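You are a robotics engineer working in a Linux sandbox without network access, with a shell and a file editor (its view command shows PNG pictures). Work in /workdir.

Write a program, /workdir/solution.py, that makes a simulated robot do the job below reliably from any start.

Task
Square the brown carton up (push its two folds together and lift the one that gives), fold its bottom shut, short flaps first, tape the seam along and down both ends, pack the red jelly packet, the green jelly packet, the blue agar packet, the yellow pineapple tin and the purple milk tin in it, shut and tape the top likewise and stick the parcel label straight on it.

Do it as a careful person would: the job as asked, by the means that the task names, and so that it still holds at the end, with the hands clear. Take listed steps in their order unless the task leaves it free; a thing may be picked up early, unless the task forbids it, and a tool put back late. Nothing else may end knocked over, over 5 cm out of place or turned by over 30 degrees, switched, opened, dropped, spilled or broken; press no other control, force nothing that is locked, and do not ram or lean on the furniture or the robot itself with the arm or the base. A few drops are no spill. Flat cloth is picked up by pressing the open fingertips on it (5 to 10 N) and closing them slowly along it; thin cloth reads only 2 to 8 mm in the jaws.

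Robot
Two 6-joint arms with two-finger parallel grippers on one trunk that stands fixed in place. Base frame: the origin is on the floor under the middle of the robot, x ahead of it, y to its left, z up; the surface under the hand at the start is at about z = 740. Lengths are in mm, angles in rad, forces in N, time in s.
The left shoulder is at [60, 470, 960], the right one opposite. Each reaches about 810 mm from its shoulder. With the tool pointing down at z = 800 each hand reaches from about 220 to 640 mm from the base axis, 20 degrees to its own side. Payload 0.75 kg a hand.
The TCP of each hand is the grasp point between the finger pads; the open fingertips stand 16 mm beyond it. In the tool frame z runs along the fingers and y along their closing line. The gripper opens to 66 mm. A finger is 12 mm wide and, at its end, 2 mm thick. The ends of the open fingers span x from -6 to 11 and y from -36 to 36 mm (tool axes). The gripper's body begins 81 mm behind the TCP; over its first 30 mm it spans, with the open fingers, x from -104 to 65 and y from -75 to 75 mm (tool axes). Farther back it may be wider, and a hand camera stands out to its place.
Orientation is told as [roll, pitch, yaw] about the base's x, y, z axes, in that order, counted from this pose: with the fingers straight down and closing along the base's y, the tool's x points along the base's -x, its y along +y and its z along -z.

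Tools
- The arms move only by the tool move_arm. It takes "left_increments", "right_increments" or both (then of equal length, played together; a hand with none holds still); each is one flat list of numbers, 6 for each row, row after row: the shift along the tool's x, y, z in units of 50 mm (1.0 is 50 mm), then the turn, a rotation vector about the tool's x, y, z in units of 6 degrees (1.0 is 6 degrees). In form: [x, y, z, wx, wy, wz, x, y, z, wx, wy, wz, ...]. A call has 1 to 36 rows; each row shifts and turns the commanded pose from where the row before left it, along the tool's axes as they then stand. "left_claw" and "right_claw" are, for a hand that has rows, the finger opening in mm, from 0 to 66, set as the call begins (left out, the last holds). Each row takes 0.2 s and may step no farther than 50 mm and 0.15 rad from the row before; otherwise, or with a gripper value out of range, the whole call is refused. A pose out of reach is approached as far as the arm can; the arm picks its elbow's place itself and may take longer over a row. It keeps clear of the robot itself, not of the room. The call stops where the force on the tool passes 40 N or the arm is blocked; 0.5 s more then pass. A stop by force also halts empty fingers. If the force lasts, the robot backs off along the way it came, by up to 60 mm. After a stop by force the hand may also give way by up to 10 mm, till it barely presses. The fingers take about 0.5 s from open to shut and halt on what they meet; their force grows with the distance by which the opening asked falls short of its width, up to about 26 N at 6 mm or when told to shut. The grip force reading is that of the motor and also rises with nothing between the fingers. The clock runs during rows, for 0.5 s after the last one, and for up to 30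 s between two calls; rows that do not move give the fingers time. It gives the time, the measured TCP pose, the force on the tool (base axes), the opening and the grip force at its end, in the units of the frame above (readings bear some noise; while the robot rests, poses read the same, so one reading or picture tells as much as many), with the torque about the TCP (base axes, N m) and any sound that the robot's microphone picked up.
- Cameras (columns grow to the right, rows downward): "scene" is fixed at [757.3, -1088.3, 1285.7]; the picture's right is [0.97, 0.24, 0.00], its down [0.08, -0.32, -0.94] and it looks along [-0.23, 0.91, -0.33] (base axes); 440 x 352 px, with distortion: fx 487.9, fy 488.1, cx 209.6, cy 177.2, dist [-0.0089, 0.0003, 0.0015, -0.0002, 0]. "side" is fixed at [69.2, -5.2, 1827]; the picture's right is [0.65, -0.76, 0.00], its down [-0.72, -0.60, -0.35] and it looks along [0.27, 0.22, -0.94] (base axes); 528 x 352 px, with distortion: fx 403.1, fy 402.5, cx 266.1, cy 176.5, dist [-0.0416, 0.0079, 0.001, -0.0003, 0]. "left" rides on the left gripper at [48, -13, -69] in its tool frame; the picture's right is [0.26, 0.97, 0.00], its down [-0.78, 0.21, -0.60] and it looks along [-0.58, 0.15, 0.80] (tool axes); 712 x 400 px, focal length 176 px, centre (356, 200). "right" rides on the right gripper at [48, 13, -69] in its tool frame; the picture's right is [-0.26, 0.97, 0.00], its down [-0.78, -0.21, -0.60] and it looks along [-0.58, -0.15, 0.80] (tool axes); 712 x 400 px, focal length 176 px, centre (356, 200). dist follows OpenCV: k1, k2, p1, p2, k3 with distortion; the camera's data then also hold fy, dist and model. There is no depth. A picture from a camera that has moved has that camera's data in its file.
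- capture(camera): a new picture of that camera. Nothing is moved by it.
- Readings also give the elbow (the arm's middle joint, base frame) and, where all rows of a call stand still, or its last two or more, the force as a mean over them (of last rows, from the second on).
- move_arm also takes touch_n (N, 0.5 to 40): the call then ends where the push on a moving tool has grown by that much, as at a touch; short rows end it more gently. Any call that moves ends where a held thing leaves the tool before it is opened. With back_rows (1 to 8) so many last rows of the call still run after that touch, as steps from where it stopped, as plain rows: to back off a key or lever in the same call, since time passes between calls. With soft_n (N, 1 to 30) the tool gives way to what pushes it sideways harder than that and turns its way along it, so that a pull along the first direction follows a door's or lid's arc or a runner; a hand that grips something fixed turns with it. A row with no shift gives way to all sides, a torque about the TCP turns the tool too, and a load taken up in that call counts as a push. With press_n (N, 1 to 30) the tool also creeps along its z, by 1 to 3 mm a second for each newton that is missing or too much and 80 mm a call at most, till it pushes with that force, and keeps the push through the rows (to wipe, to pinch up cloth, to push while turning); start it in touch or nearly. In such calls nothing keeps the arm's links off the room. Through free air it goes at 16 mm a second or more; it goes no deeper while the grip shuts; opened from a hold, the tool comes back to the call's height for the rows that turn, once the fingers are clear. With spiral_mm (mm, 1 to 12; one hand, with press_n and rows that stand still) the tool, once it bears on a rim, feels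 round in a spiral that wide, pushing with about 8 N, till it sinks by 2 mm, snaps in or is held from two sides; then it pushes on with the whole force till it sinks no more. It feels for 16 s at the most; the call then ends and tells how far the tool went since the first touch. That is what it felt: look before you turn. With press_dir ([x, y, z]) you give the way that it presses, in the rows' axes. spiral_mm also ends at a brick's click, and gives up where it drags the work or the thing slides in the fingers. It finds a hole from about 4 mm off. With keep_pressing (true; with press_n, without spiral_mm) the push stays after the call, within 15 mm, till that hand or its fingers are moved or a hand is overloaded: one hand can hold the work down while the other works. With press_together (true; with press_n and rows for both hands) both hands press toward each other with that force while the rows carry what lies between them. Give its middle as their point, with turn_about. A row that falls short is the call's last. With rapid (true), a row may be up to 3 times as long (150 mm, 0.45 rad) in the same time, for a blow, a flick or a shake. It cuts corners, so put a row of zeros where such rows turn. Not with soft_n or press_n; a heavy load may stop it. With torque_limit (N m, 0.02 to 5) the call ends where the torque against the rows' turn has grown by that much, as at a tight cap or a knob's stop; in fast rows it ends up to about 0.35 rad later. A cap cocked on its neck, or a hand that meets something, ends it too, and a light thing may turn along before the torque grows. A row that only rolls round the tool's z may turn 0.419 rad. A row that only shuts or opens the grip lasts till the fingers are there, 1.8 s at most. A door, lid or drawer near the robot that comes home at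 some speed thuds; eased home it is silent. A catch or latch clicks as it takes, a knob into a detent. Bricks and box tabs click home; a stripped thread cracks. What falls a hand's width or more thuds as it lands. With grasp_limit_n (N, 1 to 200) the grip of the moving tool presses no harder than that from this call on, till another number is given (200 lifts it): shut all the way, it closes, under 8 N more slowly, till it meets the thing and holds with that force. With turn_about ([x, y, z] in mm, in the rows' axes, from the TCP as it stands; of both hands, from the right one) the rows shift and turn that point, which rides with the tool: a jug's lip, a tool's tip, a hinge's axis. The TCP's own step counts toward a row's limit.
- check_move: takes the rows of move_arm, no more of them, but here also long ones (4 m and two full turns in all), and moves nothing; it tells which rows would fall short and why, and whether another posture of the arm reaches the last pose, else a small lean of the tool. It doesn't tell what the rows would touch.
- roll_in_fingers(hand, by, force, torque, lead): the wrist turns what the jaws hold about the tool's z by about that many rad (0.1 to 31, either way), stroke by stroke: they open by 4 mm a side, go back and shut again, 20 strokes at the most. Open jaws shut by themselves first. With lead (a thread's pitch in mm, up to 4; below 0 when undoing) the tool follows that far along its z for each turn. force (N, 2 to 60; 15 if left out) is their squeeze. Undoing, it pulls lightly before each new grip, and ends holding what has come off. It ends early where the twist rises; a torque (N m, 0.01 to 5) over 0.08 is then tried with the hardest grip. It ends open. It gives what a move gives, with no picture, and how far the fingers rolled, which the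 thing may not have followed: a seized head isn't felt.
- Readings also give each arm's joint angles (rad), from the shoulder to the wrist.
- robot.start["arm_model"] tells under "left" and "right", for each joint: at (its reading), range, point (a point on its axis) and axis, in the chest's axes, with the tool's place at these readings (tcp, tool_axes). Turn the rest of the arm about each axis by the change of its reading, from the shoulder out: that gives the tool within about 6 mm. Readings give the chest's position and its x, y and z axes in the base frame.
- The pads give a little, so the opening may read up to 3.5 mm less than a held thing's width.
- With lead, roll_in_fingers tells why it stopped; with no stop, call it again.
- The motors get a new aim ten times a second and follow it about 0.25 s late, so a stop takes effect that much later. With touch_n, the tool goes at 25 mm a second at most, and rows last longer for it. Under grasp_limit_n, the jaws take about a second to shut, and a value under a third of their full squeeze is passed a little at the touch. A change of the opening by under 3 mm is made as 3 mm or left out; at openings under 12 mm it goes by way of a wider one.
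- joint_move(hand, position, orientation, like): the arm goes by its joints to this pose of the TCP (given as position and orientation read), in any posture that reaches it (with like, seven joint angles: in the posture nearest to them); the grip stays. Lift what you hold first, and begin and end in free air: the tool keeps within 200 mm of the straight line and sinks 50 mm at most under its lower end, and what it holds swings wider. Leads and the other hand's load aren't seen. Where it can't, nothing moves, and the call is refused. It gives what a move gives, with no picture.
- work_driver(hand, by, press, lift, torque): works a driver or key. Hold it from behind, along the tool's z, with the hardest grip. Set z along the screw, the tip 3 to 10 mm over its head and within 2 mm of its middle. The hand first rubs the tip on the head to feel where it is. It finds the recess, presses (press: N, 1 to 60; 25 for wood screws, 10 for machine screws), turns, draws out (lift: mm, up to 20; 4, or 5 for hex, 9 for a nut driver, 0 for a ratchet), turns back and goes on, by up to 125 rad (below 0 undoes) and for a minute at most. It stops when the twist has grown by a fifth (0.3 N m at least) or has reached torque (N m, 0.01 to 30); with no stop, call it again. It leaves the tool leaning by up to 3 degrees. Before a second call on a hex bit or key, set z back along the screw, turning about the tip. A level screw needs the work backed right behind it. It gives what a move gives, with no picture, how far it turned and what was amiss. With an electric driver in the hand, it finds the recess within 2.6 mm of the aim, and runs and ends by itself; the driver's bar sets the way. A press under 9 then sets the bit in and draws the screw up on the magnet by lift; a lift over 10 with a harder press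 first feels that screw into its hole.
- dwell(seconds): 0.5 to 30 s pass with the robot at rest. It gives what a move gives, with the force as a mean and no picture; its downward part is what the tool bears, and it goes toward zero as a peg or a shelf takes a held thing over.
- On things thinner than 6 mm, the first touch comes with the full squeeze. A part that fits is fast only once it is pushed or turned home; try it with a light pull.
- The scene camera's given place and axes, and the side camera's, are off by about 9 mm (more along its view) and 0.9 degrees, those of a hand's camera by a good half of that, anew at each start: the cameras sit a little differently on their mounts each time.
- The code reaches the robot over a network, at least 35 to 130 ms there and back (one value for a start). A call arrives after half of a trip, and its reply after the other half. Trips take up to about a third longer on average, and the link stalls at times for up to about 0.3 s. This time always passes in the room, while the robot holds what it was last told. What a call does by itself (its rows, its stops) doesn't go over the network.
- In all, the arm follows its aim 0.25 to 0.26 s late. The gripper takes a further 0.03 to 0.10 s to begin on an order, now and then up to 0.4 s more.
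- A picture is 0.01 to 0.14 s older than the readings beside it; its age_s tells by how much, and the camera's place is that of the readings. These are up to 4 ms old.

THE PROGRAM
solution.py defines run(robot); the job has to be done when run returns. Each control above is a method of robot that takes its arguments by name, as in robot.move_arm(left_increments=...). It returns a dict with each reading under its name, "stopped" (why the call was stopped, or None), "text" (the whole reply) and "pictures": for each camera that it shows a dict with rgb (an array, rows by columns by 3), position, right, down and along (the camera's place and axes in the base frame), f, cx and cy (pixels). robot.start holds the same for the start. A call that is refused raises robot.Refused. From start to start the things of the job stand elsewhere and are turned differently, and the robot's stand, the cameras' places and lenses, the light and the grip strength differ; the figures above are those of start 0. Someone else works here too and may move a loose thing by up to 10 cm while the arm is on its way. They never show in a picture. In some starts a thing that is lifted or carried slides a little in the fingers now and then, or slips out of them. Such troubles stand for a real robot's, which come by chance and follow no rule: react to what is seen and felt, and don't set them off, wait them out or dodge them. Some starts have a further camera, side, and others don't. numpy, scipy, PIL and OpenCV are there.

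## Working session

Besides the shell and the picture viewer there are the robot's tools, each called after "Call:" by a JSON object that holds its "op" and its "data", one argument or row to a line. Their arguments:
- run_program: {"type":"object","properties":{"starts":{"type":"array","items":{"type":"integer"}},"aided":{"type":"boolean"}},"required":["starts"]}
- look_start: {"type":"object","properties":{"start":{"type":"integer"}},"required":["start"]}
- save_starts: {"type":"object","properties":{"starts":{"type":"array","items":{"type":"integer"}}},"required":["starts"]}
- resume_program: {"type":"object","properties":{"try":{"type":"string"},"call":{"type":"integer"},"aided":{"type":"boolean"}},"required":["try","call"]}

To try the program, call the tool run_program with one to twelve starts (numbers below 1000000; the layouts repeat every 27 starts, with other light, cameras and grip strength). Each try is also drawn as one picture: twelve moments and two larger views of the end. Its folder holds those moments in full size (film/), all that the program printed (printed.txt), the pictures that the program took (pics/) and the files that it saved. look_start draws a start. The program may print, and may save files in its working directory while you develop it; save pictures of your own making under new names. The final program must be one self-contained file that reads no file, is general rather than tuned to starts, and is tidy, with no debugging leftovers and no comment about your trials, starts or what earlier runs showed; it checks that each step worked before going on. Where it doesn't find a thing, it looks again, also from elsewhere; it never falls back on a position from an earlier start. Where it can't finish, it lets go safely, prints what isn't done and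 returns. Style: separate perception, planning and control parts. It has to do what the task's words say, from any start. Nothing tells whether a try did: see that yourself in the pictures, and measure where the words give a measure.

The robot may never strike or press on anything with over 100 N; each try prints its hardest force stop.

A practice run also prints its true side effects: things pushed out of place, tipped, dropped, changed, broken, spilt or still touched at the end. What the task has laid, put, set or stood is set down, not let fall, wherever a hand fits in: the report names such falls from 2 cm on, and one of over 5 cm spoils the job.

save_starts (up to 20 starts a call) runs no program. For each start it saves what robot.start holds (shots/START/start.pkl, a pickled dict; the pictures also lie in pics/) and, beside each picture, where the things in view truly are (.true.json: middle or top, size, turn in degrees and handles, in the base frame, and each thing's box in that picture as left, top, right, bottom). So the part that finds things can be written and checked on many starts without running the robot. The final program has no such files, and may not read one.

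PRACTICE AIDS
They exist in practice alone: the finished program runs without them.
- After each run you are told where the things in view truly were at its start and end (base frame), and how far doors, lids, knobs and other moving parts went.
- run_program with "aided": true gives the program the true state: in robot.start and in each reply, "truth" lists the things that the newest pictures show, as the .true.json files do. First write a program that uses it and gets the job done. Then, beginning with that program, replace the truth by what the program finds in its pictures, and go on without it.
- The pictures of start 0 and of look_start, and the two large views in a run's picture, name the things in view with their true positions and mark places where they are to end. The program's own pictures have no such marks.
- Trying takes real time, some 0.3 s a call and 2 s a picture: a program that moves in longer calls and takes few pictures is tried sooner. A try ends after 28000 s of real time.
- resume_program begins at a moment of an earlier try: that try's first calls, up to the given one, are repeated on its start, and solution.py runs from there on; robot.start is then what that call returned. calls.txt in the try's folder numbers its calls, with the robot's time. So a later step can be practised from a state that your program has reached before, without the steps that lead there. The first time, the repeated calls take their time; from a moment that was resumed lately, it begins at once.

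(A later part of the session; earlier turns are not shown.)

```bash
cd /workdir && sed -n 400,740p prog/4_job.py
```

```text
            else:
                ways = shifting(box, WORK)
                arms.travel(ways[0], box.top + 120, claw=OPEN)
                arms.move(both(ways[1:]), step=8)
            self.box = replace(box, spot=WORK)

        def done():
            self.see_box(flaps, kind=kind)
            return self.box.spot.is_near(WORK, distance, angle)
        arms = self.arms
        if not self.box.spot.is_near(WORK, distance, angle):
            self.repeat('the box cannot be brought to the work place', act, done)

    def crease_short_flaps(self):
        """Push them in and pinch them against their walls, so that they stay down."""
        def act(number):
            nonlocal pinched
            pinched, angles = False, self.flaps[1::2]
            self.centre_box(UPRIGHT if max(angles) < 15 else self.flaps)
            arms.travel(firsts(self.box.straddling(OVER_SHORT_FLAP)), 255, claw=OPEN)
            arms.move(self.box.straddling(SHORT_FLAP_IN if min(angles) < 40 else SHORT_FLAP_DOWN), step=12, hold=1)
            if max(arms.lag(hand)[2] for hand in HANDS) < 16:
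                arms.stay(HANDS, 11, claw=0, grip=LIGHT)
                pinched = max(map(arms.gap, HANDS)) < 3 * BOARD
                arms.stay(HANDS, 4, claw=50)
            arms.move(self.box.straddling(OFF_SHORT_FLAP), step=15)

        def done():
            """The outline tells only whether a flap leans in; that it is creased has to be felt."""
            self.see_box(*((0, right, 0, left) for right in (90, 10) for left in (90, 10)))
            return pinched and min(self.flaps[1::2]) > 45
        arms, pinched = self.arms, False
        self.repeat('the short flaps do not stay down', act, done, 2 * TRIES)

    def fold_bottom(self):
        def act(number):
            if max(self.flaps[::2]) < 20:
                self.crease_short_flaps()
            self.centre_box(self.flaps, 30, 8)
            outside = {hand: outside_long(self.box, hand, 100, 56) for hand in HANDS}
            arms.travel(firsts(outside), 270, claw=4)
            arms.move(outside, step=15)
            arms.move({hand: folding_long(self.box, hand, 0) for hand in HANDS}, step=7)
            self.let_long_flaps_go()
        arms = self.arms
        self.repeat('the long flaps do not fold', act, self.long_flaps_folded, TRIES + 1)

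    def let_long_flaps_go(self):
        self.arms.wait(5)
        self.arms.move({hand: off_long(self.box, hand) for hand in HANDS}, step=10)

    def long_flaps_folded(self):
        self.see_box(AJAR, *HALF_FOLDED)
        return min(self.flaps[::2]) > 38 and min(self.flaps[1::2]) > 45

    # ---- Taping ------------------------------------------------------------------------

    def take_gun(self):
        """Pick the gun up and see how it lies in the fingers."""
        arms = self.arms
        self.ready_gun()
        self.grasp_gun(to_handle(self.gun, True, TAPE_GRIP))
        taking = gun_taking(self.gun)
        arms.move({'right': taking[1:-1]}, step=15)
        arms.stay(['right'], 3, claw=0, grip=FIRM)
        arms.move({'right': taking[-1]}, step=15)
        arms.carry('right', Load(GUN_WEIGHT, GUN_MIDDLE))
        self.set_down = partial(self.put_gun_down, rescue=True)
        arms.move({'right': [raised(taking[-1], 40), gun_upright(self.gun), SHOWING_GUN]}, step=20, hold=1)
        self.hold = self.search(lambda views: find_hold(views, arms.pose('right')), gun_glance, 290, TRIES)
        self.check_gun()
        if not self.hold or not fit_to_tape(self.hold):
            raise Mishap('the gun lies badly in the fingers')
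        arms.carry('right', Load(GUN_WEIGHT, GUN_MIDDLE, self.hold.roller))

    def put_gun_down(self, rescue=False):
        self.lower_gun(lambda slid: gun_taking(self.gun_place, slid)[::-1], self.gun_place, True, rescue)

    def draw_tape(self, aside, harder):
        def roll(states, **options):
            arms.move({'right': rolling(box, self.hold, states, aside)}, **options)
        arms, box = self.arms, self.box
        onto_first_end, up_first_end = on_first_end(arms.grip('right'), harder)
        onto_seam, seam_start, along_seam = on_seam(arms.grip('right'), harder)
        arms.travel({'left': landing(box)[0]}, box.top + 100, claw=OPEN)
        arms.move({'left': landing(box)[1:]}, step=6, spin=3.5)
        roll(to_first_end(box))
        roll(onto_first_end, step=5, hold=3)
        roll(up_first_end, step=6)
        roll(OVER_FIRST_EDGE, step=6)
        roll(onto_seam, step=4, hold=2)
        roll(seam_start, step=7)
        arms.move({'left': making_way(box)}, step=10)
        roll(along_seam, step=7)
        arms.move({'left': steadying(box)[:2]}, step=15)
        arms.move({'left': steadying(box)[2:]}, step=4)
        roll(DOWN_SECOND_END, step=5)
        roll(CUTTING, step=5, spin=3)
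        roll(OFF_SECOND_END, step=15)
        arms.move({'left': steadying(box)[1::-1]}, step=12)

    def tape(self):
        def act(number):
            kind = 'taped card' if number else 'card'
            self.centre_box(self.flaps, 35, 8, kind)
            self.take_gun()
            self.see_box(self.flaps, kind=kind, hands=['left'])
            self.draw_tape(*PASSES[number])
            self.arms.move({'right': gun_upright(self.gun_place)}, step=20)
            self.put_gun_down()

        def done():
            if self.gun_astray:
                self.ready_gun()
            self.see_box(SHUT, AJAR, kind='taped card')
            box, views = self.box, self.views

            def taped(more):
                views.extend(more)
                return seam_is_taped(views, box.spot, box.top) and ends_are_taped(views, box.spot, box.top)
            shut = np.mean(self.flaps[::2]) > 66
            return shut and self.search(taped, lambda n: end_glances(box, n), box.top + 45, 2)
        self.repeat('the tape does not hold', act, done, len(PASSES))

    # ---- Turning the box over and filling it -------------------------------------------

    def turn_box(self):
        def act(number):
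            spot = self.box.spot
            ways = to_corners(spot)
            arms.travel(ways[0], 240, claw=OPEN)
            arms.move(both(ways[1:4]), spin=8)
            arms.move(both(ways[4:]), step=10)
            arms.move(by_corners(spot, STANDING, 0, 35, squeeze=12), hold=2)
            arms.move(turning_over(spot, WORK))
            self.box = replace(self.box, spot=turned_over(WORK))
            arms.move(by_corners(WORK, SITTING - 2, 180, -35, squeeze=12), step=5)
            arms.move(both(off_corners(WORK)[:2]), step=7)
            arms.move(off_corners(WORK)[2])

        def done():
            """The outline is the same either way up, but the tape shows only on the shut side."""
            self.box = Box(self.box.spot, SITTING)
            self.see_box(UPRIGHT, kind='taped card')
            return not shows_tape(self.views, self.box.spot, STANDING + SITTING)
        arms = self.arms
        self.repeat('the box does not turn over', act, done)
        self.centre_box(UPRIGHT)

    def bend_out(self, long, start=20):
        ways = splaying(self.box, long, start)
        self.arms.travel(firsts(ways), 200, claw=4)
        self.arms.move({hand: w[1:-1] for hand, w in ways.items()}, step=8, hold=5)
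        self.arms.move({hand: w[-1] for hand, w in ways.items()}, step=15)

    def splay(self):
        def act(number):
            self.bend_out(long=False)
            self.bend_out(long=True)

        def done():
            self.see_box(SPLAYED)
            return max(self.flaps) < -20
        self.repeat('the flaps do not stay out of the way', act, done)

    def see_good(self, good, astray):
        """Update its spot and give it as it lies; if it may have tumbled, look from high up first."""
        def glances(spot, number):
            way = picking(good, spot, [])
            return {nearer_hand(spot): glance(way.p, way.R, (0, 0, 85), number)}
        for number in range(TRIES):
            lying, spot = good, self.goods[good]
            if astray or number:
                lying, spot = find_fallen_good(self.sweep(LOOKOUTS, 290), good, self.gun)
            if lying == good:
                spot = self.follow_up(lambda views, near: find_good(views, good, near), glances, spot, CARRYING)
            if spot:
                self.goods[good] = spot
                return lying
        raise Trouble(f'the {good.name} is not to be found')

    def pack(self, good):
        def act(number):
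            nonlocal lying, released
            released = False
            self.centre_box(SPLAYED, 30, 9)
            lying = self.see_good(good, number > 0)
            spot = self.goods[good]
            hand = nearer_hand(spot)
            others = {other: place for other, place in self.goods.items() if other != good}
            way = picking(lying, spot, obstacles(others, self.label, self.gun, self.box))
            middle = way.R.T @ (spot.at(height=lying.height / 2) - way.p) * (1, 0, 1)
            arms.travel({hand: drawn_back(way, 55)}, 120 if lying == good else CARRYING, claw=opening_for(lying))
            arms.move({hand: way}, step=5, touch=BUMP)
            arms.stay([hand], 8, claw=0, grip=GENTLE)
            check_hold(hand)
            arms.carry(hand, Load(1))
            free = from_under_flaps(self.box, lying, spot, way)
            self.set_down = partial(carry, hand, free)
            arms.move({hand: lifting(hand, lying, way, free)}, step=30)
            self.see_box(SPLAYED, hands=[other for other in HANDS if other != hand], afar=True)
            if not self.box.spot.is_near(WORK, 45, 14):
                raise Mishap('the box has moved')
            carry(hand, packing(self.box, lying, middle))
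            released = True

        def carry(hand, way):
            check_hold(hand)
            arms.move({hand: bringing(hand, lying, arms.goal(hand), way)}, step=30, spin=7)
            arms.move({hand: way}, step=10)
            self.set_down = None
            arms.carry(hand)
            held = arms.gap(hand)
            arms.stay([hand], 3, claw=min(max(held, lying.width) + 6, OPEN))
            if arms.gap(hand) < held + 2:
                raise Mishap('the fingers do not open')
            arms.move({hand: [drawn_back(way, 30), highest(hand, way, 190)]}, step=20)

        def check_hold(hand):
            if not -6 < arms.gap(hand) - lying.width < 9:
                raise Mishap(f'the fingers do not hold the {good.name}')

        def done():
            """It shows in the box, or it was held till the fingers opened in a box that has stayed put."""
            before = self.box.spot
            self.see_box(SPLAYED, hands=[nearer_hand(self.goods[good])])
            spot = self.box.spot
            return shows_in_box(self.views, lying, spot) or released and (spot.is_near(before, 15, 8) or self.search(
                lambda views: shows_in_box(views, lying, spot), lambda n: box_glance(spot, 150, n), 195))
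        arms, lying, released = self.arms, good, False
        self.repeat(f'the {good.name} cannot be packed', act, done, 2 * TRIES)
        del self.goods[good]

    def fill(self):
        self.splay()
        for good in GOODS:
            self.pack(good)

    def hold_short_flaps(self):
        """They spring back, so the right hand stays on them."""
        arms, box = self.arms, self.box
        short = folding_short(box)
        arms.travel(firsts(short), 210, claw=4)
        arms.move({hand: ways[1] for hand, ways in short.items()})
        arms.move({hand: ways[2:] for hand, ways in short.items()}, step=10, hold=10)
        arms.move(off_short(box), step=15)
        arms.move({'right': bridging(box)[:2]}, claw=OPEN)
        arms.move({'right': bridging(box)[2:]}, step=8)

    def hold_far_flap(self):
        """A long flap that meets a short one's edge stops the hand, or pushes the box away."""
        arms = self.arms
        half_way, down = holding_far_long(self.box)
        arms.move({'left': to_far_long(self.box)}, step=20)
        before = arms.view('right')
        arms.move({'left': half_way}, step=8)
        if np.linalg.norm(arms.lag('left')) > 16 or has_slid(before, arms.view('right')):
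            raise Mishap('a long flap jams')
        arms.move({'left': down}, step=8)

    def fold_top(self):
        def act(number):
            if number:
                self.centre_box(self.flaps, 26, 6)
                self.bend_out(long=True, start=36)
                self.see_box(*HALF_FOLDED)
            self.hold_short_flaps()
            self.hold_far_flap()
            arms.move({'right': off_bridge(self.box)}, step=15)
            arms.move({'right': outside_long(self.box, 'right', 165, 20)[1]}, claw=4)
            arms.move({'right': folding_long(self.box, 'right', -60)}, step=8)
            self.let_long_flaps_go()
        arms = self.arms
        self.see_box(SPLAYED)
        self.centre_box(SPLAYED, 26, 6)
        self.repeat('the flaps do not fold', act, self.long_flaps_folded, TRIES + 1)

    # ---- The label ---------------------------------------------------------------------

    def see_label(self):
        def glances(spot, number):
            return {'left': glance(spot.at(height=FEEDER), aim(spot.yaw, 30), (0, 0, 90), number)}
        for _ in range(TRIES):
            found = self.follow_up(sought_label().find, glances, self.label, 220)
            if found:
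                self.label = found
                return
            self.label = next(iter(sought_label().guess(self.sweep(LOOKOUTS, 290))), self.label)
        raise Trouble('the label is not to be found')

    def stick_label(self):
        def act(number):
            box = self.box
            self.see_label()
            peel, lay = peeling(self.label), laying_label(box)
            arms.travel({'left': peel[0]}, 170, claw=24)
            arms.move({'left': peel[1]}, step=8)
            arms.stay(['left'], 8, claw=0, grip=FIRM)
            arms.move({'left': peel[2:]}, step=7)
            arms.move({'left': lay[0], 'right': ready_to_dab(box)}, claw={'right': 44})
            arms.move({'left': lay[1:5]}, step=5)
            arms.move({'right': raised(dabbing(box, 28)[0], 45)})
            arms.move({'right': dabbing(box, 28)}, step=5)
            arms.move({'left': lay[5]}, claw=12, hold=3)
            arms.move({'left': lay[6:]}, step=8)
            arms.move({'right': dabbing(box, -28)}, step=5)
            arms.shift('right', 100 * Z)

        def stuck():
            box = self.box
            sought = sought_label(box.top, range(-90, 90, 6))
            return self.search(lambda views: sought.find(views, box.spot),
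                               lambda n: {'right': box_glance(box.spot, box.top, n)['right']}, box.top + 100, TRIES)
        arms = self.arms
        self.see_box(SHUT, kind='taped card')
        self.centre_box(SHUT, 35, 8, 'taped card')
        arms.rest('right')
        label = self.repeat('the label is not on the box', act, stuck)
        arms.rest(*HANDS)
        if abs(wrap(label.yaw - self.box.spot.yaw, 0, 180)) > 10:
            raise Trouble('the label sticks askew')


def run(robot):
    job = Job(robot)
    steps = job.steps()
    for number, (name, step) in enumerate(steps):
        try:
            step()
        except (Trouble, ArithmeticError, ValueError) as trouble:
            job.let_go()
            print(f'Could not {name}: {trouble}.')
            print('Not done:', '; '.join(name for name, _ in steps[number:]) + '.')
            return
    print('The box is packed, taped and labelled.')
```

```bash
cd /workdir && cp solution.py x/final_v8.py && rm -rf x/prog_v8 && cp -r prog x/prog_v8 && grep -n "develop\|Spy\|truth\|open(" solution.py | head
```

```text
1320:def pushing_open(spot, shear):
2191:    def break_open(self, poke):
2219:                self.break_open(POKES[number % len(POKES)])
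2222:            arms.move(pushing_open(self.carton, self.shear), step=7)
```

Call:
{"op": "run_program", "data": {
  "starts": [1074,1075,1076,1077,1078,1079,1080,1081,1082,1083,1084,1085]
}}

```text
start 1074: the program ran to its end; ended at 861 s after 361 calls; force stops 0; side effects: none; picture: runs/180_start1074/film.png
truly, at the start (base frame, mm): brown carton middle [444.0, 28.0, 742.0], turned -118.0 degrees; red jelly packet middle [339.0, 282.0, 755.0], turned -77.0 degrees; brown carton inside top [409.0, 47.0, 818.0], turned -118.0 degrees; green jelly packet middle [414.0, 329.0, 755.0], turned -87.0 degrees; blue agar packet middle [436.0, 435.0, 752.0], turned -93.0 degrees; yellow pineapple tin middle [335.0, 406.0, 758.0], turned -94.0 degrees; purple milk tin middle [362.0, -395.0, 757.0], turned -99.0 degrees; parcel label middle [536.0, 391.0, 815.0], turned -107.0 degrees; brown carton back bottom flap middle [299.0, -64.0, 751.0], turned to 0.0 degrees (shut 90.0, open 0.0); brown carton back wall middle [373.0, -104.0, 751.0], turned to 178.0 degrees (shut 90.0, open 0.0); brown carton front bottom flap middle [370.0, 68.0, 742.0], turned to 0.0 degrees (shut 90.0, open 0.0); brown carton left bottom flap middle [388.0, 93.0, 748.0], turned to 0.0 degrees (shut 90.0, open 0.0); brown carton right bottom flap middle [289.0, -92.0, 744.0], turned to -0.0 degrees (shut 90.0, open 0.0); brown carton left wall middle [459.0, 55.0, 748.0], turned to 2.0 degrees (shut 90.0, open 0.0); brown carton right wall middle [359.0, -130.0, 744.0], turned to 2.0 degrees (shut 90.0, open 0.0); brown carton back top flap middle [447.0, -143.0, 751.0], turned to 0.0 degrees (shut 90.0, open 0.0)
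truly, at the end (base frame, mm): brown carton middle [461.0, 63.0, 787.0], turned -52.0 degrees; red jelly packet middle [467.0, -12.0, 762.0], turned -51.0 degrees; brown carton inside top [401.0, 15.0, 748.0], turned -52.0 degrees; green jelly packet middle [407.0, -56.0, 762.0], turned -52.0 degrees; blue agar packet middle [336.0, 41.0, 759.0], turned -52.0 degrees; yellow pineapple tin middle [391.0, 92.0, 765.0], turned -67.0 degrees; purple milk tin middle [416.0, 35.0, 762.0], turned -90.0 degrees; parcel label middle [381.0, -4.0, 835.0], turned -141.0 degrees; red tape gun middle [444.0, -268.0, 769.0], turned 8.0 degrees; label feeder middle [561.0, 383.0, 777.0], turned -107.0 degrees; brown carton left top flap middle [361.0, 67.0, 829.0], turned to 90.0 degrees (shut 90.0, open 0.0); brown carton left wall middle [336.0, 96.0, 787.0], turned to 87.4 degrees (shut 90.0, open 0.0); brown carton front top flap middle [431.0, 39.0, 833.0], turned to 90.3 degrees (shut 90.0, open 0.0); brown carton right top flap middle [444.0, -42.0, 829.0], turned to 90.0 degrees (shut 90.0, open 0.0); brown carton right wall middle [469.0, -71.0, 787.0], turned to 87.4 degrees (shut 90.0, open 0.0); brown carton back top flap middle [375.0, -14.0, 833.0], turned to 90.3 degrees (shut 90.0, open 0.0)
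truly, parts that move: brown carton back bottom flap turns from 90 (shut) to 0 (open) degrees: 0 at the start, -0.6 to 90.5 on the way, 90 at the end; brown carton back wall turns from 90 (shut) to 0 (open) degrees: 178 at the start, 45 to 178 on the way, 92.6 at the end; brown carton front bottom flap turns from 90 (shut) to 0 (open) degrees: 0 at the start, -0.3 to 90.6 on the way, 90.1 at the end; brown carton left bottom flap turns from 90 (shut) to 0 (open) degrees: 0 at the start, -0.2 to 172 on the way, 89.7 at the end; brown carton right bottom flap turns from 90 (shut) to 0 (open) degrees: -0 at the start, -1.1 to 172 on the way, 89.7 at the end; brown carton left wall turns from 90 (shut) to 0 (open) degrees: 2 at the start, 2 to 135 on the way, 87.4 at the end; brown carton right wall turns from 90 (shut) to 0 (open) degrees: 2 at the start, 2 to 135 on the way, 87.4 at the end; brown carton back top flap turns from 90 (shut) to 0 (open) degrees: 0 at the start, -81.3 to 90.3 on the way, 90.3 at the end
The box is packed, taped and labelled.

start 1075: the program ran to its end; ended at 914 s after 366 calls; force stops 0; side effects: none; picture: runs/180_start1075/film.png
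truly, at the start (base frame, mm): red jelly packet middle [324.0, 194.0, 755.0], turned -108.0 degrees; brown carton inside top [431.0, -35.0, 818.0], turned -89.0 degrees; green jelly packet middle [403.0, 228.0, 755.0], turned -87.0 degrees; blue agar packet middle [424.0, 354.0, 752.0], turned -99.0 degrees; yellow pineapple tin middle [310.0, 335.0, 758.0], turned -73.0 degrees; purple milk tin middle [398.0, -493.0, 757.0], turned -91.0 degrees; parcel label middle [568.0, 245.0, 815.0], turned -77.0 degrees; brown carton back bottom flap middle [389.0, -186.0, 751.0], turned to 0.0 degrees (shut 90.0, open 0.0); brown carton front bottom flap middle [387.0, -36.0, 742.0], turned to 0.0 degrees (shut 90.0, open 0.0); brown carton left bottom flap middle [390.0, -6.0, 748.0], turned to 0.0 degrees (shut 90.0, open 0.0); brown carton right bottom flap middle [393.0, -216.0, 744.0], turned to -0.0 degrees (shut 90.0, open 0.0); brown carton back wall middle [473.0, -185.0, 751.0], turned to 178.0 degrees (shut 90.0, open 0.0); brown carton left wall middle [470.0, -5.0, 748.0], turned to 2.0 degrees (shut 90.0, open 0.0); brown carton right wall middle [473.0, -215.0, 744.0], turned to 2.0 degrees (shut 90.0, open 0.0); brown carton back top flap middle [557.0, -183.0, 751.0], turned to 0.0 degrees (shut 90.0, open 0.0); label feeder middle [594.0, 250.0, 777.0], turned -77.0 degrees
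truly, at the end (base frame, mm): red jelly packet middle [460.0, -13.0, 762.0], turned -53.0 degrees; brown carton inside top [393.0, 12.0, 748.0], turned -52.0 degrees; green jelly packet middle [401.0, -59.0, 762.0], turned -54.0 degrees; blue agar packet middle [331.0, 41.0, 759.0], turned -52.0 degrees; yellow pineapple tin middle [386.0, 85.0, 765.0], turned -45.0 degrees; purple milk tin middle [410.0, 28.0, 760.0], turned -82.0 degrees; parcel label middle [375.0, -10.0, 835.0], turned -142.0 degrees; red tape gun middle [444.0, -368.0, 769.0], turned 8.0 degrees; label feeder middle [594.0, 250.0, 777.0], turned -77.0 degrees; brown carton left top flap middle [354.0, 64.0, 829.0], turned to 90.0 degrees (shut 90.0, open 0.0); brown carton right top flap middle [436.0, -46.0, 829.0], turned to 90.0 degrees (shut 90.0, open 0.0); brown carton left wall middle [329.0, 93.0, 787.0], turned to 87.4 degrees (shut 90.0, open 0.0); brown carton right wall middle [461.0, -75.0, 787.0], turned to 87.4 degrees (shut 90.0, open 0.0); brown carton front top flap middle [424.0, 35.0, 833.0], turned to 90.3 degrees (shut 90.0, open 0.0); brown carton back top flap middle [367.0, -17.0, 833.0], turned to 90.3 degrees (shut 90.0, open 0.0); brown carton back wall middle [336.0, -41.0, 787.0], turned to 92.6 degrees (shut 90.0, open 0.0)
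truly, parts that move: brown carton back bottom flap turns from 90 (shut) to 0 (open) degrees: 0 at the start, -1.5 to 90.6 on the way, 90 at the end; brown carton front bottom flap turns from 90 (shut) to 0 (open) degrees: 0 at the start, -1.4 to 90.6 on the way, 90 at the end; brown carton left bottom flap turns from 90 (shut) to 0 (open) degrees: 0 at the start, -1.1 to 172 on the way, 89.7 at the end; brown carton right bottom flap turns from 90 (shut) to 0 (open) degrees: -0 at the start, -1.2 to 172 on the way, 89.7 at the end; brown carton back wall turns from 90 (shut) to 0 (open) degrees: 178 at the start, 45 to 178 on the way, 92.6 at the end; brown carton left wall turns from 90 (shut) to 0 (open) degrees: 2 at the start, 2 to 135 on the way, 87.4 at the end; brown carton right wall turns from 90 (shut) to 0 (open) degrees: 2 at the start, 2 to 135 on the way, 87.4 at the end; brown carton back top flap turns from 90 (shut) to 0 (open) degrees: 0 at the start, -79.7 to 90.3 on the way, 90.3 at the end
The box is packed, taped and labelled.

start 1076: the program ran to its end; ended at 894 s after 366 calls; force stops 0; side effects: none; picture: runs/180_start1076/film.png
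truly, at the start (base frame, mm): brown carton middle [428.0, 70.0, 742.0], turned -86.0 degrees; red jelly packet middle [303.0, 331.0, 755.0], turned -79.0 degrees; brown carton inside top [388.0, 67.0, 818.0], turned -86.0 degrees; green jelly packet middle [401.0, 318.0, 755.0], turned -86.0 degrees; blue agar packet middle [438.0, 423.0, 752.0], turned -76.0 degrees; yellow pineapple tin middle [339.0, 431.0, 758.0], turned -76.0 degrees; purple milk tin middle [405.0, -395.0, 757.0], turned -80.0 degrees; parcel label middle [567.0, 344.0, 815.0], turned -89.0 degrees; label feeder middle [593.0, 345.0, 777.0], turned -89.0 degrees; brown carton front bottom flap middle [344.0, 64.0, 742.0], turned to 0.0 degrees (shut 90.0, open 0.0); brown carton back bottom flap middle [354.0, -86.0, 751.0], turned to 0.0 degrees (shut 90.0, open 0.0); brown carton left bottom flap middle [346.0, 94.0, 748.0], turned to 0.0 degrees (shut 90.0, open 0.0); brown carton back wall middle [438.0, -80.0, 751.0], turned to 178.0 degrees (shut 90.0, open 0.0); brown carton left wall middle [425.0, 100.0, 748.0], turned to 2.0 degrees (shut 90.0, open 0.0); brown carton left top flap middle [505.0, 105.0, 748.0], turned to 0.0 degrees (shut 90.0, open 0.0); brown carton front top flap middle [511.0, 75.0, 742.0], turned to 0.0 degrees (shut 90.0, open 0.0)
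truly, at the end (base frame, mm): brown carton middle [456.0, 44.0, 787.0], turned -52.0 degrees; red jelly packet middle [466.0, -32.0, 762.0], turned -51.0 degrees; green jelly packet middle [405.0, -77.0, 762.0], turned -55.0 degrees; blue agar packet middle [334.0, 22.0, 759.0], turned -51.0 degrees; yellow pineapple tin middle [383.0, 71.0, 765.0], turned -45.0 degrees; purple milk tin middle [407.0, 11.0, 760.0], turned -72.0 degrees; parcel label middle [375.0, -26.0, 835.0], turned -142.0 degrees; red tape gun middle [452.0, -273.0, 769.0], turned 7.0 degrees; label feeder middle [593.0, 345.0, 777.0], turned -89.0 degrees; brown carton right top flap middle [438.0, -61.0, 829.0], turned to 90.0 degrees (shut 90.0, open 0.0); brown carton right wall middle [463.0, -90.0, 787.0], turned to 87.4 degrees (shut 90.0, open 0.0); brown carton left top flap middle [356.0, 49.0, 829.0], turned to 90.0 degrees (shut 90.0, open 0.0); brown carton left wall middle [331.0, 78.0, 787.0], turned to 87.4 degrees (shut 90.0, open 0.0); brown carton back top flap middle [369.0, -33.0, 833.0], turned to 90.3 degrees (shut 90.0, open 0.0); brown carton front top flap middle [426.0, 20.0, 833.0], turned to 90.3 degrees (shut 90.0, open 0.0); brown carton back wall middle [339.0, -56.0, 787.0], turned to 92.6 degrees (shut 90.0, open 0.0)
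truly, parts that move: brown carton front bottom flap turns from 90 (shut) to 0 (open) degrees: 0 at the start, -1.4 to 90.6 on the way, 90.1 at the end; brown carton back bottom flap turns from 90 (shut) to 0 (open) degrees: 0 at the start, -1.5 to 90.5 on the way, 90 at the end; brown carton left bottom flap turns from 90 (shut) to 0 (open) degrees: 0 at the start, -0.7 to 172 on the way, 89.7 at the end; brown carton back wall turns from 90 (shut) to 0 (open) degrees: 178 at the start, 45 to 178 on the way, 92.6 at the end; brown carton left wall turns from 90 (shut) to 0 (open) degrees: 2 at the start, 2 to 135 on the way, 87.4 at the end; brown carton left top flap turns from 90 (shut) to 0 (open) degrees: 0 at the start, -73.6 to 116.4 on the way, 90 at the end; brown carton front top flap turns from 90 (shut) to 0 (open) degrees: 0 at the start, -71.5 to 90.5 on the way, 90.3 at the end; brown carton back top flap turns from 90 (shut) to 0 (open) degrees: 0 at the start, -81.8 to 90.3 on the way, 90.3 at the end
The box is packed, taped and labelled.

start 1077: the program ran to its end; ended at 896 s after 361 calls; force stops 0; side effects: none; picture: runs/180_start1077/film.png
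truly, at the start (base frame, mm): brown carton middle [448.0, 79.0, 742.0], turned -119.0 degrees; red jelly packet middle [299.0, 365.0, 755.0], turned -86.0 degrees; brown carton inside top [413.0, 98.0, 818.0], turned -119.0 degrees; green jelly packet middle [410.0, 338.0, 755.0], turned -87.0 degrees; blue agar packet middle [414.0, 461.0, 752.0], turned -93.0 degrees; yellow pineapple tin middle [344.0, 492.0, 758.0], turned -87.0 degrees; purple milk tin middle [355.0, -337.0, 757.0], turned -88.0 degrees; parcel label middle [555.0, 366.0, 815.0], turned -66.0 degrees; brown carton back bottom flap middle [302.0, -12.0, 751.0], turned to 0.0 degrees (shut 90.0, open 0.0); brown carton right bottom flap middle [291.0, -41.0, 744.0], turned to -0.0 degrees (shut 90.0, open 0.0); brown carton back wall middle [376.0, -52.0, 751.0], turned to 178.0 degrees (shut 90.0, open 0.0); brown carton right wall middle [361.0, -79.0, 744.0], turned to 2.0 degrees (shut 90.0, open 0.0); brown carton front bottom flap middle [374.0, 119.0, 742.0], turned to 0.0 degrees (shut 90.0, open 0.0); brown carton left bottom flap middle [392.0, 144.0, 748.0], turned to 0.0 degrees (shut 90.0, open 0.0); brown carton back top flap middle [449.0, -93.0, 751.0], turned to 0.0 degrees (shut 90.0, open 0.0); brown carton left wall middle [462.0, 106.0, 748.0], turned to 2.0 degrees (shut 90.0, open 0.0)
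truly, at the end (base frame, mm): red jelly packet middle [469.0, -6.0, 762.0], turned -54.0 degrees; brown carton inside top [402.0, 22.0, 748.0], turned -53.0 degrees; green jelly packet middle [408.0, -50.0, 762.0], turned -54.0 degrees; blue agar packet middle [339.0, 53.0, 759.0], turned -51.0 degrees; yellow pineapple tin middle [389.0, 98.0, 765.0], turned -63.0 degrees; purple milk tin middle [413.0, 36.0, 760.0], turned -80.0 degrees; parcel label middle [381.0, 0.0, 835.0], turned -142.0 degrees; label feeder middle [579.0, 377.0, 777.0], turned -66.0 degrees; red tape gun middle [452.0, -217.0, 769.0], turned 10.0 degrees; brown carton left top flap middle [363.0, 75.0, 829.0], turned to 90.0 degrees (shut 90.0, open 0.0); brown carton left wall middle [338.0, 105.0, 787.0], turned to 87.4 degrees (shut 90.0, open 0.0); brown carton front top flap middle [432.0, 46.0, 833.0], turned to 90.3 degrees (shut 90.0, open 0.0); brown carton right top flap middle [444.0, -36.0, 829.0], turned to 90.0 degrees (shut 90.0, open 0.0); brown carton right wall middle [468.0, -65.0, 787.0], turned to 87.4 degrees (shut 90.0, open 0.0); brown carton back top flap middle [375.0, -6.0, 833.0], turned to 90.3 degrees (shut 90.0, open 0.0); brown carton left bottom flap middle [363.0, 75.0, 745.0], turned to 89.7 degrees (shut 90.0, open 0.0)
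truly, parts that move: brown carton back bottom flap turns from 90 (shut) to 0 (open) degrees: 0 at the start, -1.5 to 90.5 on the way, 90 at the end; brown carton right bottom flap turns from 90 (shut) to 0 (open) degrees: -0 at the start, -1.8 to 172 on the way, 89.7 at the end; brown carton back wall turns from 90 (shut) to 0 (open) degrees: 178 at the start, 45 to 178 on the way, 92.6 at the end; brown carton right wall turns from 90 (shut) to 0 (open) degrees: 2 at the start, 2 to 135 on the way, 87.4 at the end; brown carton front bottom flap turns from 90 (shut) to 0 (open) degrees: 0 at the start, -1.4 to 90.5 on the way, 90 at the end; brown carton left bottom flap turns from 90 (shut) to 0 (open) degrees: 0 at the start, -0.6 to 172 on the way, 89.7 at the end; brown carton back top flap turns from 90 (shut) to 0 (open) degrees: 0 at the start, -79.2 to 90.3 on the way, 90.3 at the end; brown carton left wall turns from 90 (shut) to 0 (open) degrees: 2 at the start, 2 to 135 on the way, 87.4 at the end
The box is packed, taped and labelled.

start 1078: the program ran to its end; ended at 869 s after 362 calls; force stops 0; side effects: none; picture: runs/180_start1078/film.png
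truly, at the start (base frame, mm): red jelly packet middle [308.0, 233.0, 755.0], turned -90.0 degrees; brown carton inside top [434.0, -43.0, 818.0], turned -86.0 degrees; green jelly packet middle [408.0, 226.0, 755.0], turned -99.0 degrees; blue agar packet middle [388.0, 338.0, 752.0], turned -81.0 degrees; yellow pineapple tin middle [314.0, 325.0, 758.0], turned -75.0 degrees; purple milk tin middle [371.0, -487.0, 757.0], turned -74.0 degrees; parcel label middle [558.0, 215.0, 815.0], turned -97.0 degrees; brown carton left bottom flap middle [392.0, -16.0, 748.0], turned to 0.0 degrees (shut 90.0, open 0.0); brown carton front bottom flap middle [390.0, -46.0, 742.0], turned to 0.0 degrees (shut 90.0, open 0.0); brown carton left wall middle [471.0, -10.0, 748.0], turned to 2.0 degrees (shut 90.0, open 0.0); brown carton back bottom flap middle [401.0, -196.0, 751.0], turned to 0.0 degrees (shut 90.0, open 0.0); label feeder middle [584.0, 212.0, 777.0], turned -97.0 degrees; brown carton right bottom flap middle [407.0, -226.0, 744.0], turned to -0.0 degrees (shut 90.0, open 0.0); brown carton left top flap middle [551.0, -4.0, 748.0], turned to 0.0 degrees (shut 90.0, open 0.0); brown carton back wall middle [484.0, -190.0, 751.0], turned to 178.0 degrees (shut 90.0, open 0.0); brown carton front top flap middle [557.0, -34.0, 742.0], turned to 0.0 degrees (shut 90.0, open 0.0)
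truly, at the end (base frame, mm): brown carton middle [459.0, 74.0, 787.0], turned -49.0 degrees; red jelly packet middle [473.0, 2.0, 762.0], turned -52.0 degrees; brown carton inside top [401.0, 23.0, 748.0], turned -49.0 degrees; green jelly packet middle [415.0, -49.0, 762.0], turned -50.0 degrees; blue agar packet middle [339.0, 50.0, 759.0], turned -48.0 degrees; yellow pineapple tin middle [384.0, 98.0, 765.0], turned -46.0 degrees; purple milk tin middle [414.0, 39.0, 760.0], turned -60.0 degrees; parcel label middle [383.0, 5.0, 836.0], turned -139.0 degrees; red tape gun middle [437.0, -368.0, 769.0], turned 10.0 degrees; label feeder middle [584.0, 212.0, 777.0], turned -97.0 degrees; brown carton left top flap middle [359.0, 74.0, 829.0], turned to 90.0 degrees (shut 90.0, open 0.0); brown carton left wall middle [333.0, 102.0, 787.0], turned to 87.4 degrees (shut 90.0, open 0.0); brown carton front top flap middle [430.0, 49.0, 833.0], turned to 90.3 degrees (shut 90.0, open 0.0); brown carton right top flap middle [447.0, -32.0, 829.0], turned to 90.0 degrees (shut 90.0, open 0.0); brown carton right wall middle [473.0, -60.0, 787.0], turned to 87.4 degrees (shut 90.0, open 0.0); brown carton back top flap middle [376.0, -7.0, 833.0], turned to 90.3 degrees (shut 90.0, open 0.0)
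truly, parts that move: brown carton left bottom flap turns from 90 (shut) to 0 (open) degrees: 0 at the start, -0.8 to 172 on the way, 89.7 at the end; brown carton front bottom flap turns from 90 (shut) to 0 (open) degrees: 0 at the start, -0.9 to 90.5 on the way, 90.1 at the end; brown carton left wall turns from 90 (shut) to 0 (open) degrees: 2 at the start, 2 to 135 on the way, 87.4 at the end; brown carton back bottom flap turns from 90 (shut) to 0 (open) degrees: 0 at the start, -1.5 to 90.6 on the way, 90 at the end; brown carton right bottom flap turns from 90 (shut) to 0 (open) degrees: -0 at the start, -1.1 to 172 on the way, 89.7 at the end; brown carton left top flap turns from 90 (shut) to 0 (open) degrees: 0 at the start, -73.6 to 117.6 on the way, 90 at the end; brown carton back wall turns from 90 (shut) to 0 (open) degrees: 178 at the start, 45 to 178 on the way, 92.6 at the end; brown carton front top flap turns from 90 (shut) to 0 (open) degrees: 0 at the start, -73.4 to 90.6 on the way, 90.3 at the end
The box is packed, taped and labelled.

start 1079: the program ran to its end; ended at 880 s after 360 calls; force stops 0; side effects: none; picture: runs/180_start1079/film.png
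truly, at the start (base frame, mm): red jelly packet middle [331.0, 269.0, 755.0], turned -101.0 degrees; brown carton inside top [437.0, 47.0, 818.0], turned -102.0 degrees; green jelly packet middle [411.0, 234.0, 755.0], turned -80.0 degrees; blue agar packet middle [408.0, 384.0, 752.0], turned -123.0 degrees; yellow pineapple tin middle [322.0, 401.0, 758.0], turned -90.0 degrees; purple milk tin middle [372.0, -446.0, 757.0], turned -90.0 degrees; parcel label middle [550.0, 277.0, 815.0], turned -119.0 degrees; label feeder middle [572.0, 264.0, 777.0], turned -119.0 degrees; brown carton back bottom flap middle [362.0, -90.0, 751.0], turned to 0.0 degrees (shut 90.0, open 0.0); brown carton left bottom flap middle [404.0, 85.0, 748.0], turned to 0.0 degrees (shut 90.0, open 0.0); brown carton right bottom flap middle [360.0, -120.0, 744.0], turned to -0.0 degrees (shut 90.0, open 0.0); brown carton front bottom flap middle [394.0, 56.0, 742.0], turned to 0.0 degrees (shut 90.0, open 0.0); brown carton left wall middle [483.0, 68.0, 748.0], turned to 2.0 degrees (shut 90.0, open 0.0); brown carton back wall middle [444.0, -108.0, 751.0], turned to 178.0 degrees (shut 90.0, open 0.0); brown carton right wall middle [438.0, -138.0, 744.0], turned to 2.0 degrees (shut 90.0, open 0.0); brown carton left top flap middle [561.0, 51.0, 748.0], turned to 0.0 degrees (shut 90.0, open 0.0)
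truly, at the end (base frame, mm): brown carton middle [442.0, 64.0, 787.0], turned -52.0 degrees; red jelly packet middle [448.0, -13.0, 762.0], turned -52.0 degrees; brown carton inside top [381.0, 17.0, 748.0], turned -52.0 degrees; green jelly packet middle [386.0, -57.0, 762.0], turned -54.0 degrees; blue agar packet middle [313.0, 46.0, 759.0], turned -52.0 degrees; yellow pineapple tin middle [367.0, 88.0, 765.0], turned -62.0 degrees; purple milk tin middle [401.0, 31.0, 760.0], turned -76.0 degrees; parcel label middle [357.0, -5.0, 835.0], turned -142.0 degrees; red tape gun middle [442.0, -318.0, 769.0], turned 10.0 degrees; label feeder middle [572.0, 264.0, 777.0], turned -119.0 degrees; brown carton left top flap middle [342.0, 70.0, 829.0], turned to 90.0 degrees (shut 90.0, open 0.0); brown carton left wall middle [317.0, 99.0, 787.0], turned to 87.5 degrees (shut 90.0, open 0.0); brown carton front top flap middle [411.0, 41.0, 833.0], turned to 90.3 degrees (shut 90.0, open 0.0); brown carton right top flap middle [423.0, -41.0, 829.0], turned to 90.0 degrees (shut 90.0, open 0.0); brown carton right wall middle [448.0, -70.0, 787.0], turned to 87.5 degrees (shut 90.0, open 0.0); brown carton back top flap middle [354.0, -12.0, 833.0], turned to 90.3 degrees (shut 90.0, open 0.0)
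truly, parts that move: brown carton back bottom flap turns from 90 (shut) to 0 (open) degrees: 0 at the start, -1.5 to 90.5 on the way, 90 at the end; brown carton left bottom flap turns from 90 (shut) to 0 (open) degrees: 0 at the start, -1.1 to 172 on the way, 89.7 at the end; brown carton right bottom flap turns from 90 (shut) to 0 (open) degrees: -0 at the start, -1.4 to 172 on the way, 89.7 at the end; brown carton front bottom flap turns from 90 (shut) to 0 (open) degrees: 0 at the start, -1.4 to 90.6 on the way, 90.1 at the end; brown carton left wall turns from 90 (shut) to 0 (open) degrees: 2 at the start, 2 to 135 on the way, 87.5 at the end; brown carton back wall turns from 90 (shut) to 0 (open) degrees: 178 at the start, 45 to 178 on the way, 92.5 at the end; brown carton right wall turns from 90 (shut) to 0 (open) degrees: 2 at the start, 2 to 135 on the way, 87.5 at the end; brown carton left top flap turns from 90 (shut) to 0 (open) degrees: 0 at the start, -74.6 to 117.7 on the way, 90 at the end
The box is packed, taped and labelled.

start 1080: the program ran to its end; ended at 884 s after 362 calls; force stops 0; side effects: none; picture: runs/180_start1080/film.png
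truly, at the start (base frame, mm): brown carton middle [464.0, 188.0, 742.0], turned -98.0 degrees; red jelly packet middle [320.0, 434.0, 755.0], turned -92.0 degrees; brown carton inside top [425.0, 193.0, 818.0], turned -98.0 degrees; green jelly packet middle [415.0, 393.0, 755.0], turned -104.0 degrees; blue agar packet middle [442.0, 517.0, 752.0], turned -71.0 degrees; yellow pineapple tin middle [337.0, 554.0, 758.0], turned -89.0 degrees; purple milk tin middle [399.0, -297.0, 757.0], turned -102.0 degrees; parcel label middle [558.0, 443.0, 815.0], turned -109.0 degrees; brown carton back bottom flap middle [360.0, 51.0, 751.0], turned to 0.0 degrees (shut 90.0, open 0.0); brown carton right bottom flap middle [360.0, 21.0, 744.0], turned to -0.0 degrees (shut 90.0, open 0.0); brown carton back wall middle [443.0, 39.0, 751.0], turned to 178.0 degrees (shut 90.0, open 0.0); brown carton front bottom flap middle [381.0, 200.0, 742.0], turned to 0.0 degrees (shut 90.0, open 0.0); brown carton back top flap middle [526.0, 28.0, 751.0], turned to 0.0 degrees (shut 90.0, open 0.0); label feeder middle [583.0, 435.0, 777.0], turned -109.0 degrees; brown carton left bottom flap middle [389.0, 229.0, 748.0], turned to 0.0 degrees (shut 90.0, open 0.0); red tape gun middle [460.0, -165.0, 769.0], turned 10.0 degrees
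truly, at the end (base frame, mm): brown carton middle [463.0, 72.0, 787.0], turned -51.0 degrees; red jelly packet middle [473.0, -1.0, 762.0], turned -51.0 degrees; brown carton inside top [403.0, 24.0, 748.0], turned -51.0 degrees; green jelly packet middle [417.0, -49.0, 762.0], turned -54.0 degrees; blue agar packet middle [342.0, 50.0, 759.0], turned -51.0 degrees; yellow pineapple tin middle [392.0, 100.0, 765.0], turned -66.0 degrees; purple milk tin middle [415.0, 38.0, 760.0], turned -94.0 degrees; parcel label middle [382.0, 2.0, 835.0], turned -141.0 degrees; label feeder middle [583.0, 435.0, 777.0], turned -109.0 degrees; red tape gun middle [451.0, -185.0, 769.0], turned 10.0 degrees; brown carton left top flap middle [363.0, 75.0, 829.0], turned to 90.0 degrees (shut 90.0, open 0.0); brown carton left wall middle [338.0, 104.0, 787.0], turned to 87.4 degrees (shut 90.0, open 0.0); brown carton front top flap middle [433.0, 48.0, 833.0], turned to 90.3 degrees (shut 90.0, open 0.0); brown carton right top flap middle [448.0, -33.0, 829.0], turned to 90.0 degrees (shut 90.0, open 0.0); brown carton right wall middle [473.0, -62.0, 787.0], turned to 87.4 degrees (shut 90.0, open 0.0); brown carton back top flap middle [378.0, -6.0, 833.0], turned to 90.3 degrees (shut 90.0, open 0.0)
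truly, parts that move: brown carton back bottom flap turns from 90 (shut) to 0 (open) degrees: 0 at the start, 0 to 90.5 on the way, 90 at the end; brown carton right bottom flap turns from 90 (shut) to 0 (open) degrees: -0 at the start, -0.5 to 172 on the way, 89.7 at the end; brown carton back wall turns from 90 (shut) to 0 (open) degrees: 178 at the start, 45 to 178 on the way, 92.6 at the end; brown carton front bottom flap turns from 90 (shut) to 0 (open) degrees: 0 at the start, 0 to 90.6 on the way, 90.1 at the end; brown carton back top flap turns from 90 (shut) to 0 (open) degrees: 0 at the start, -81.3 to 90.3 on the way, 90.3 at the end; brown carton left bottom flap turns from 90 (shut) to 0 (open) degrees: 0 at the start, -0.2 to 172 on the way, 89.7 at the end; brown carton left wall turns from 90 (shut) to 0 (open) degrees: 2 at the start, 2 to 135 on the way, 87.4 at the end; brown carton left top flap turns from 90 (shut) to 0 (open) degrees: 0 at the start, -76.6 to 115.1 on the way, 90 at the end
The box is packed, taped and labelled.

start 1081: the program ran to its end; ended at 867 s after 361 calls; force stops 0; side effects: none; picture: runs/180_start1081/film.png
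truly, at the start (base frame, mm): brown carton middle [428.0, 71.0, 742.0], turned -84.0 degrees; red jelly packet middle [325.0, 339.0, 755.0], turned -96.0 degrees; brown carton inside top [388.0, 67.0, 818.0], turned -84.0 degrees; green jelly packet middle [415.0, 306.0, 755.0], turned -100.0 degrees; blue agar packet middle [400.0, 415.0, 752.0], turned -94.0 degrees; yellow pineapple tin middle [330.0, 453.0, 758.0], turned -93.0 degrees; purple milk tin middle [372.0, -392.0, 757.0], turned -99.0 degrees; parcel label middle [529.0, 342.0, 815.0], turned -97.0 degrees; brown carton back bottom flap middle [359.0, -87.0, 751.0], turned to 0.0 degrees (shut 90.0, open 0.0); brown carton front bottom flap middle [344.0, 63.0, 742.0], turned to 0.0 degrees (shut 90.0, open 0.0); brown carton left bottom flap middle [345.0, 93.0, 748.0], turned to 0.0 degrees (shut 90.0, open 0.0); brown carton right bottom flap middle [366.0, -116.0, 744.0], turned to -0.0 degrees (shut 90.0, open 0.0); brown carton back wall middle [442.0, -78.0, 751.0], turned to 178.0 degrees (shut 90.0, open 0.0); brown carton left wall middle [425.0, 101.0, 748.0], turned to 2.0 degrees (shut 90.0, open 0.0); brown carton right wall middle [445.0, -108.0, 744.0], turned to 2.0 degrees (shut 90.0, open 0.0); brown carton back top flap middle [526.0, -70.0, 751.0], turned to 0.0 degrees (shut 90.0, open 0.0)
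truly, at the end (base frame, mm): brown carton middle [451.0, 73.0, 787.0], turned -50.0 degrees; red jelly packet middle [465.0, 0.0, 762.0], turned -54.0 degrees; brown carton inside top [392.0, 24.0, 748.0], turned -50.0 degrees; green jelly packet middle [407.0, -46.0, 762.0], turned 132.0 degrees; blue agar packet middle [331.0, 50.0, 759.0], turned -50.0 degrees; yellow pineapple tin middle [377.0, 97.0, 765.0], turned -64.0 degrees; purple milk tin middle [406.0, 42.0, 760.0], turned -92.0 degrees; parcel label middle [372.0, 6.0, 835.0], turned -140.0 degrees; red tape gun middle [447.0, -265.0, 769.0], turned 10.0 degrees; label feeder middle [555.0, 339.0, 777.0], turned -97.0 degrees; brown carton left top flap middle [351.0, 76.0, 829.0], turned to 90.0 degrees (shut 90.0, open 0.0); brown carton left wall middle [326.0, 104.0, 787.0], turned to 87.4 degrees (shut 90.0, open 0.0); brown carton front top flap middle [421.0, 49.0, 833.0], turned to 90.3 degrees (shut 90.0, open 0.0); brown carton right top flap middle [436.0, -32.0, 829.0], turned to 90.0 degrees (shut 90.0, open 0.0); brown carton right wall middle [462.0, -61.0, 787.0], turned to 87.4 degrees (shut 90.0, open 0.0); brown carton back top flap middle [366.0, -5.0, 833.0], turned to 90.3 degrees (shut 90.0, open 0.0)
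truly, parts that move: brown carton back bottom flap turns from 90 (shut) to 0 (open) degrees: 0 at the start, -1.5 to 90.6 on the way, 90 at the end; brown carton front bottom flap turns from 90 (shut) to 0 (open) degrees: 0 at the start, -1.4 to 90.5 on the way, 90 at the end; brown carton left bottom flap turns from 90 (shut) to 0 (open) degrees: 0 at the start, -0.9 to 172 on the way, 89.7 at the end; brown carton right bottom flap turns from 90 (shut) to 0 (open) degrees: -0 at the start, -1.2 to 172 on the way, 89.7 at the end; brown carton back wall turns from 90 (shut) to 0 (open) degrees: 178 at the start, 45 to 178 on the way, 92.6 at the end; brown carton left wall turns from 90 (shut) to 0 (open) degrees: 2 at the start, 2 to 135 on the way, 87.4 at the end; brown carton right wall turns from 90 (shut) to 0 (open) degrees: 2 at the start, 2 to 135 on the way, 87.4 at the end; brown carton back top flap turns from 90 (shut) to 0 (open) degrees: 0 at the start, -80.6 to 90.3 on the way, 90.3 at the end
The box is packed, taped and labelled.

start 1082: the program ran to its end; ended at 942 s after 395 calls; force stops 0; side effects: none; picture: runs/180_start1082/film.png
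truly, at the start (base frame, mm): brown carton middle [465.0, 117.0, 742.0], turned -72.0 degrees; red jelly packet middle [325.0, 335.0, 755.0], turned -70.0 degrees; brown carton inside top [427.0, 105.0, 818.0], turned -72.0 degrees; green jelly packet middle [404.0, 353.0, 755.0], turned -93.0 degrees; blue agar packet middle [434.0, 491.0, 752.0], turned -98.0 degrees; yellow pineapple tin middle [319.0, 475.0, 758.0], turned -102.0 degrees; purple milk tin middle [363.0, -342.0, 757.0], turned -66.0 degrees; parcel label middle [514.0, 409.0, 815.0], turned -91.0 degrees; brown carton front bottom flap middle [385.0, 91.0, 742.0], turned to 0.0 degrees (shut 90.0, open 0.0); brown carton left bottom flap middle [380.0, 121.0, 748.0], turned to 0.0 degrees (shut 90.0, open 0.0); brown carton back bottom flap middle [431.0, -52.0, 751.0], turned to 0.0 degrees (shut 90.0, open 0.0); brown carton left wall middle [456.0, 145.0, 748.0], turned to 2.0 degrees (shut 90.0, open 0.0); brown carton back wall middle [510.0, -26.0, 751.0], turned to 178.0 degrees (shut 90.0, open 0.0); label feeder middle [540.0, 409.0, 777.0], turned -91.0 degrees; brown carton left top flap middle [532.0, 169.0, 748.0], turned to 0.0 degrees (shut 90.0, open 0.0); brown carton front top flap middle [545.0, 142.0, 742.0], turned to 0.0 degrees (shut 90.0, open 0.0)
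truly, at the end (base frame, mm): brown carton middle [455.0, 55.0, 787.0], turned -52.0 degrees; red jelly packet middle [462.0, -18.0, 762.0], turned -55.0 degrees; green jelly packet middle [407.0, -68.0, 762.0], turned 127.0 degrees; blue agar packet middle [334.0, 33.0, 759.0], turned -53.0 degrees; yellow pineapple tin middle [381.0, 81.0, 765.0], turned -74.0 degrees; purple milk tin middle [416.0, 26.0, 760.0], turned -50.0 degrees; parcel label middle [371.0, -14.0, 835.0], turned -142.0 degrees; label feeder middle [540.0, 409.0, 777.0], turned -91.0 degrees; red tape gun middle [451.0, -215.0, 769.0], turned 10.0 degrees; brown carton left top flap middle [356.0, 59.0, 829.0], turned to 90.0 degrees (shut 90.0, open 0.0); brown carton right top flap middle [439.0, -50.0, 829.0], turned to 90.0 degrees (shut 90.0, open 0.0); brown carton right wall middle [464.0, -79.0, 787.0], turned to 87.4 degrees (shut 90.0, open 0.0); brown carton left wall middle [331.0, 88.0, 787.0], turned to 87.4 degrees (shut 90.0, open 0.0); brown carton front top flap middle [425.0, 31.0, 833.0], turned to 90.3 degrees (shut 90.0, open 0.0); brown carton back top flap middle [369.0, -22.0, 833.0], turned to 90.3 degrees (shut 90.0, open 0.0); brown carton back wall middle [339.0, -46.0, 787.0], turned to 92.6 degrees (shut 90.0, open 0.0)
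truly, parts that move: brown carton front bottom flap turns from 90 (shut) to 0 (open) degrees: 0 at the start, -1.4 to 90.6 on the way, 90.1 at the end; brown carton left bottom flap turns from 90 (shut) to 0 (open) degrees: 0 at the start, -1.2 to 172 on the way, 89.7 at the end; brown carton back bottom flap turns from 90 (shut) to 0 (open) degrees: 0 at the start, -1.5 to 90.6 on the way, 90 at the end; brown carton left wall turns from 90 (shut) to 0 (open) degrees: 2 at the start, 2 to 135 on the way, 87.4 at the end; brown carton back wall turns from 90 (shut) to 0 (open) degrees: 178 at the start, 45 to 178 on the way, 92.6 at the end; brown carton left top flap turns from 90 (shut) to 0 (open) degrees: 0 at the start, -72.1 to 116.4 on the way, 90 at the end; brown carton front top flap turns from 90 (shut) to 0 (open) degrees: 0 at the start, -70.1 to 90.5 on the way, 90.3 at the end; brown carton right bottom flap turns from 90 (shut) to 0 (open) degrees: -0 at the start, -0.9 to 172 on the way, 89.9 at the end
The box is packed, taped and labelled.

start 1083: the program ran to its end; ended at 883 s after 363 calls; force stops 0; side effects: none; picture: runs/180_start1083/film.png
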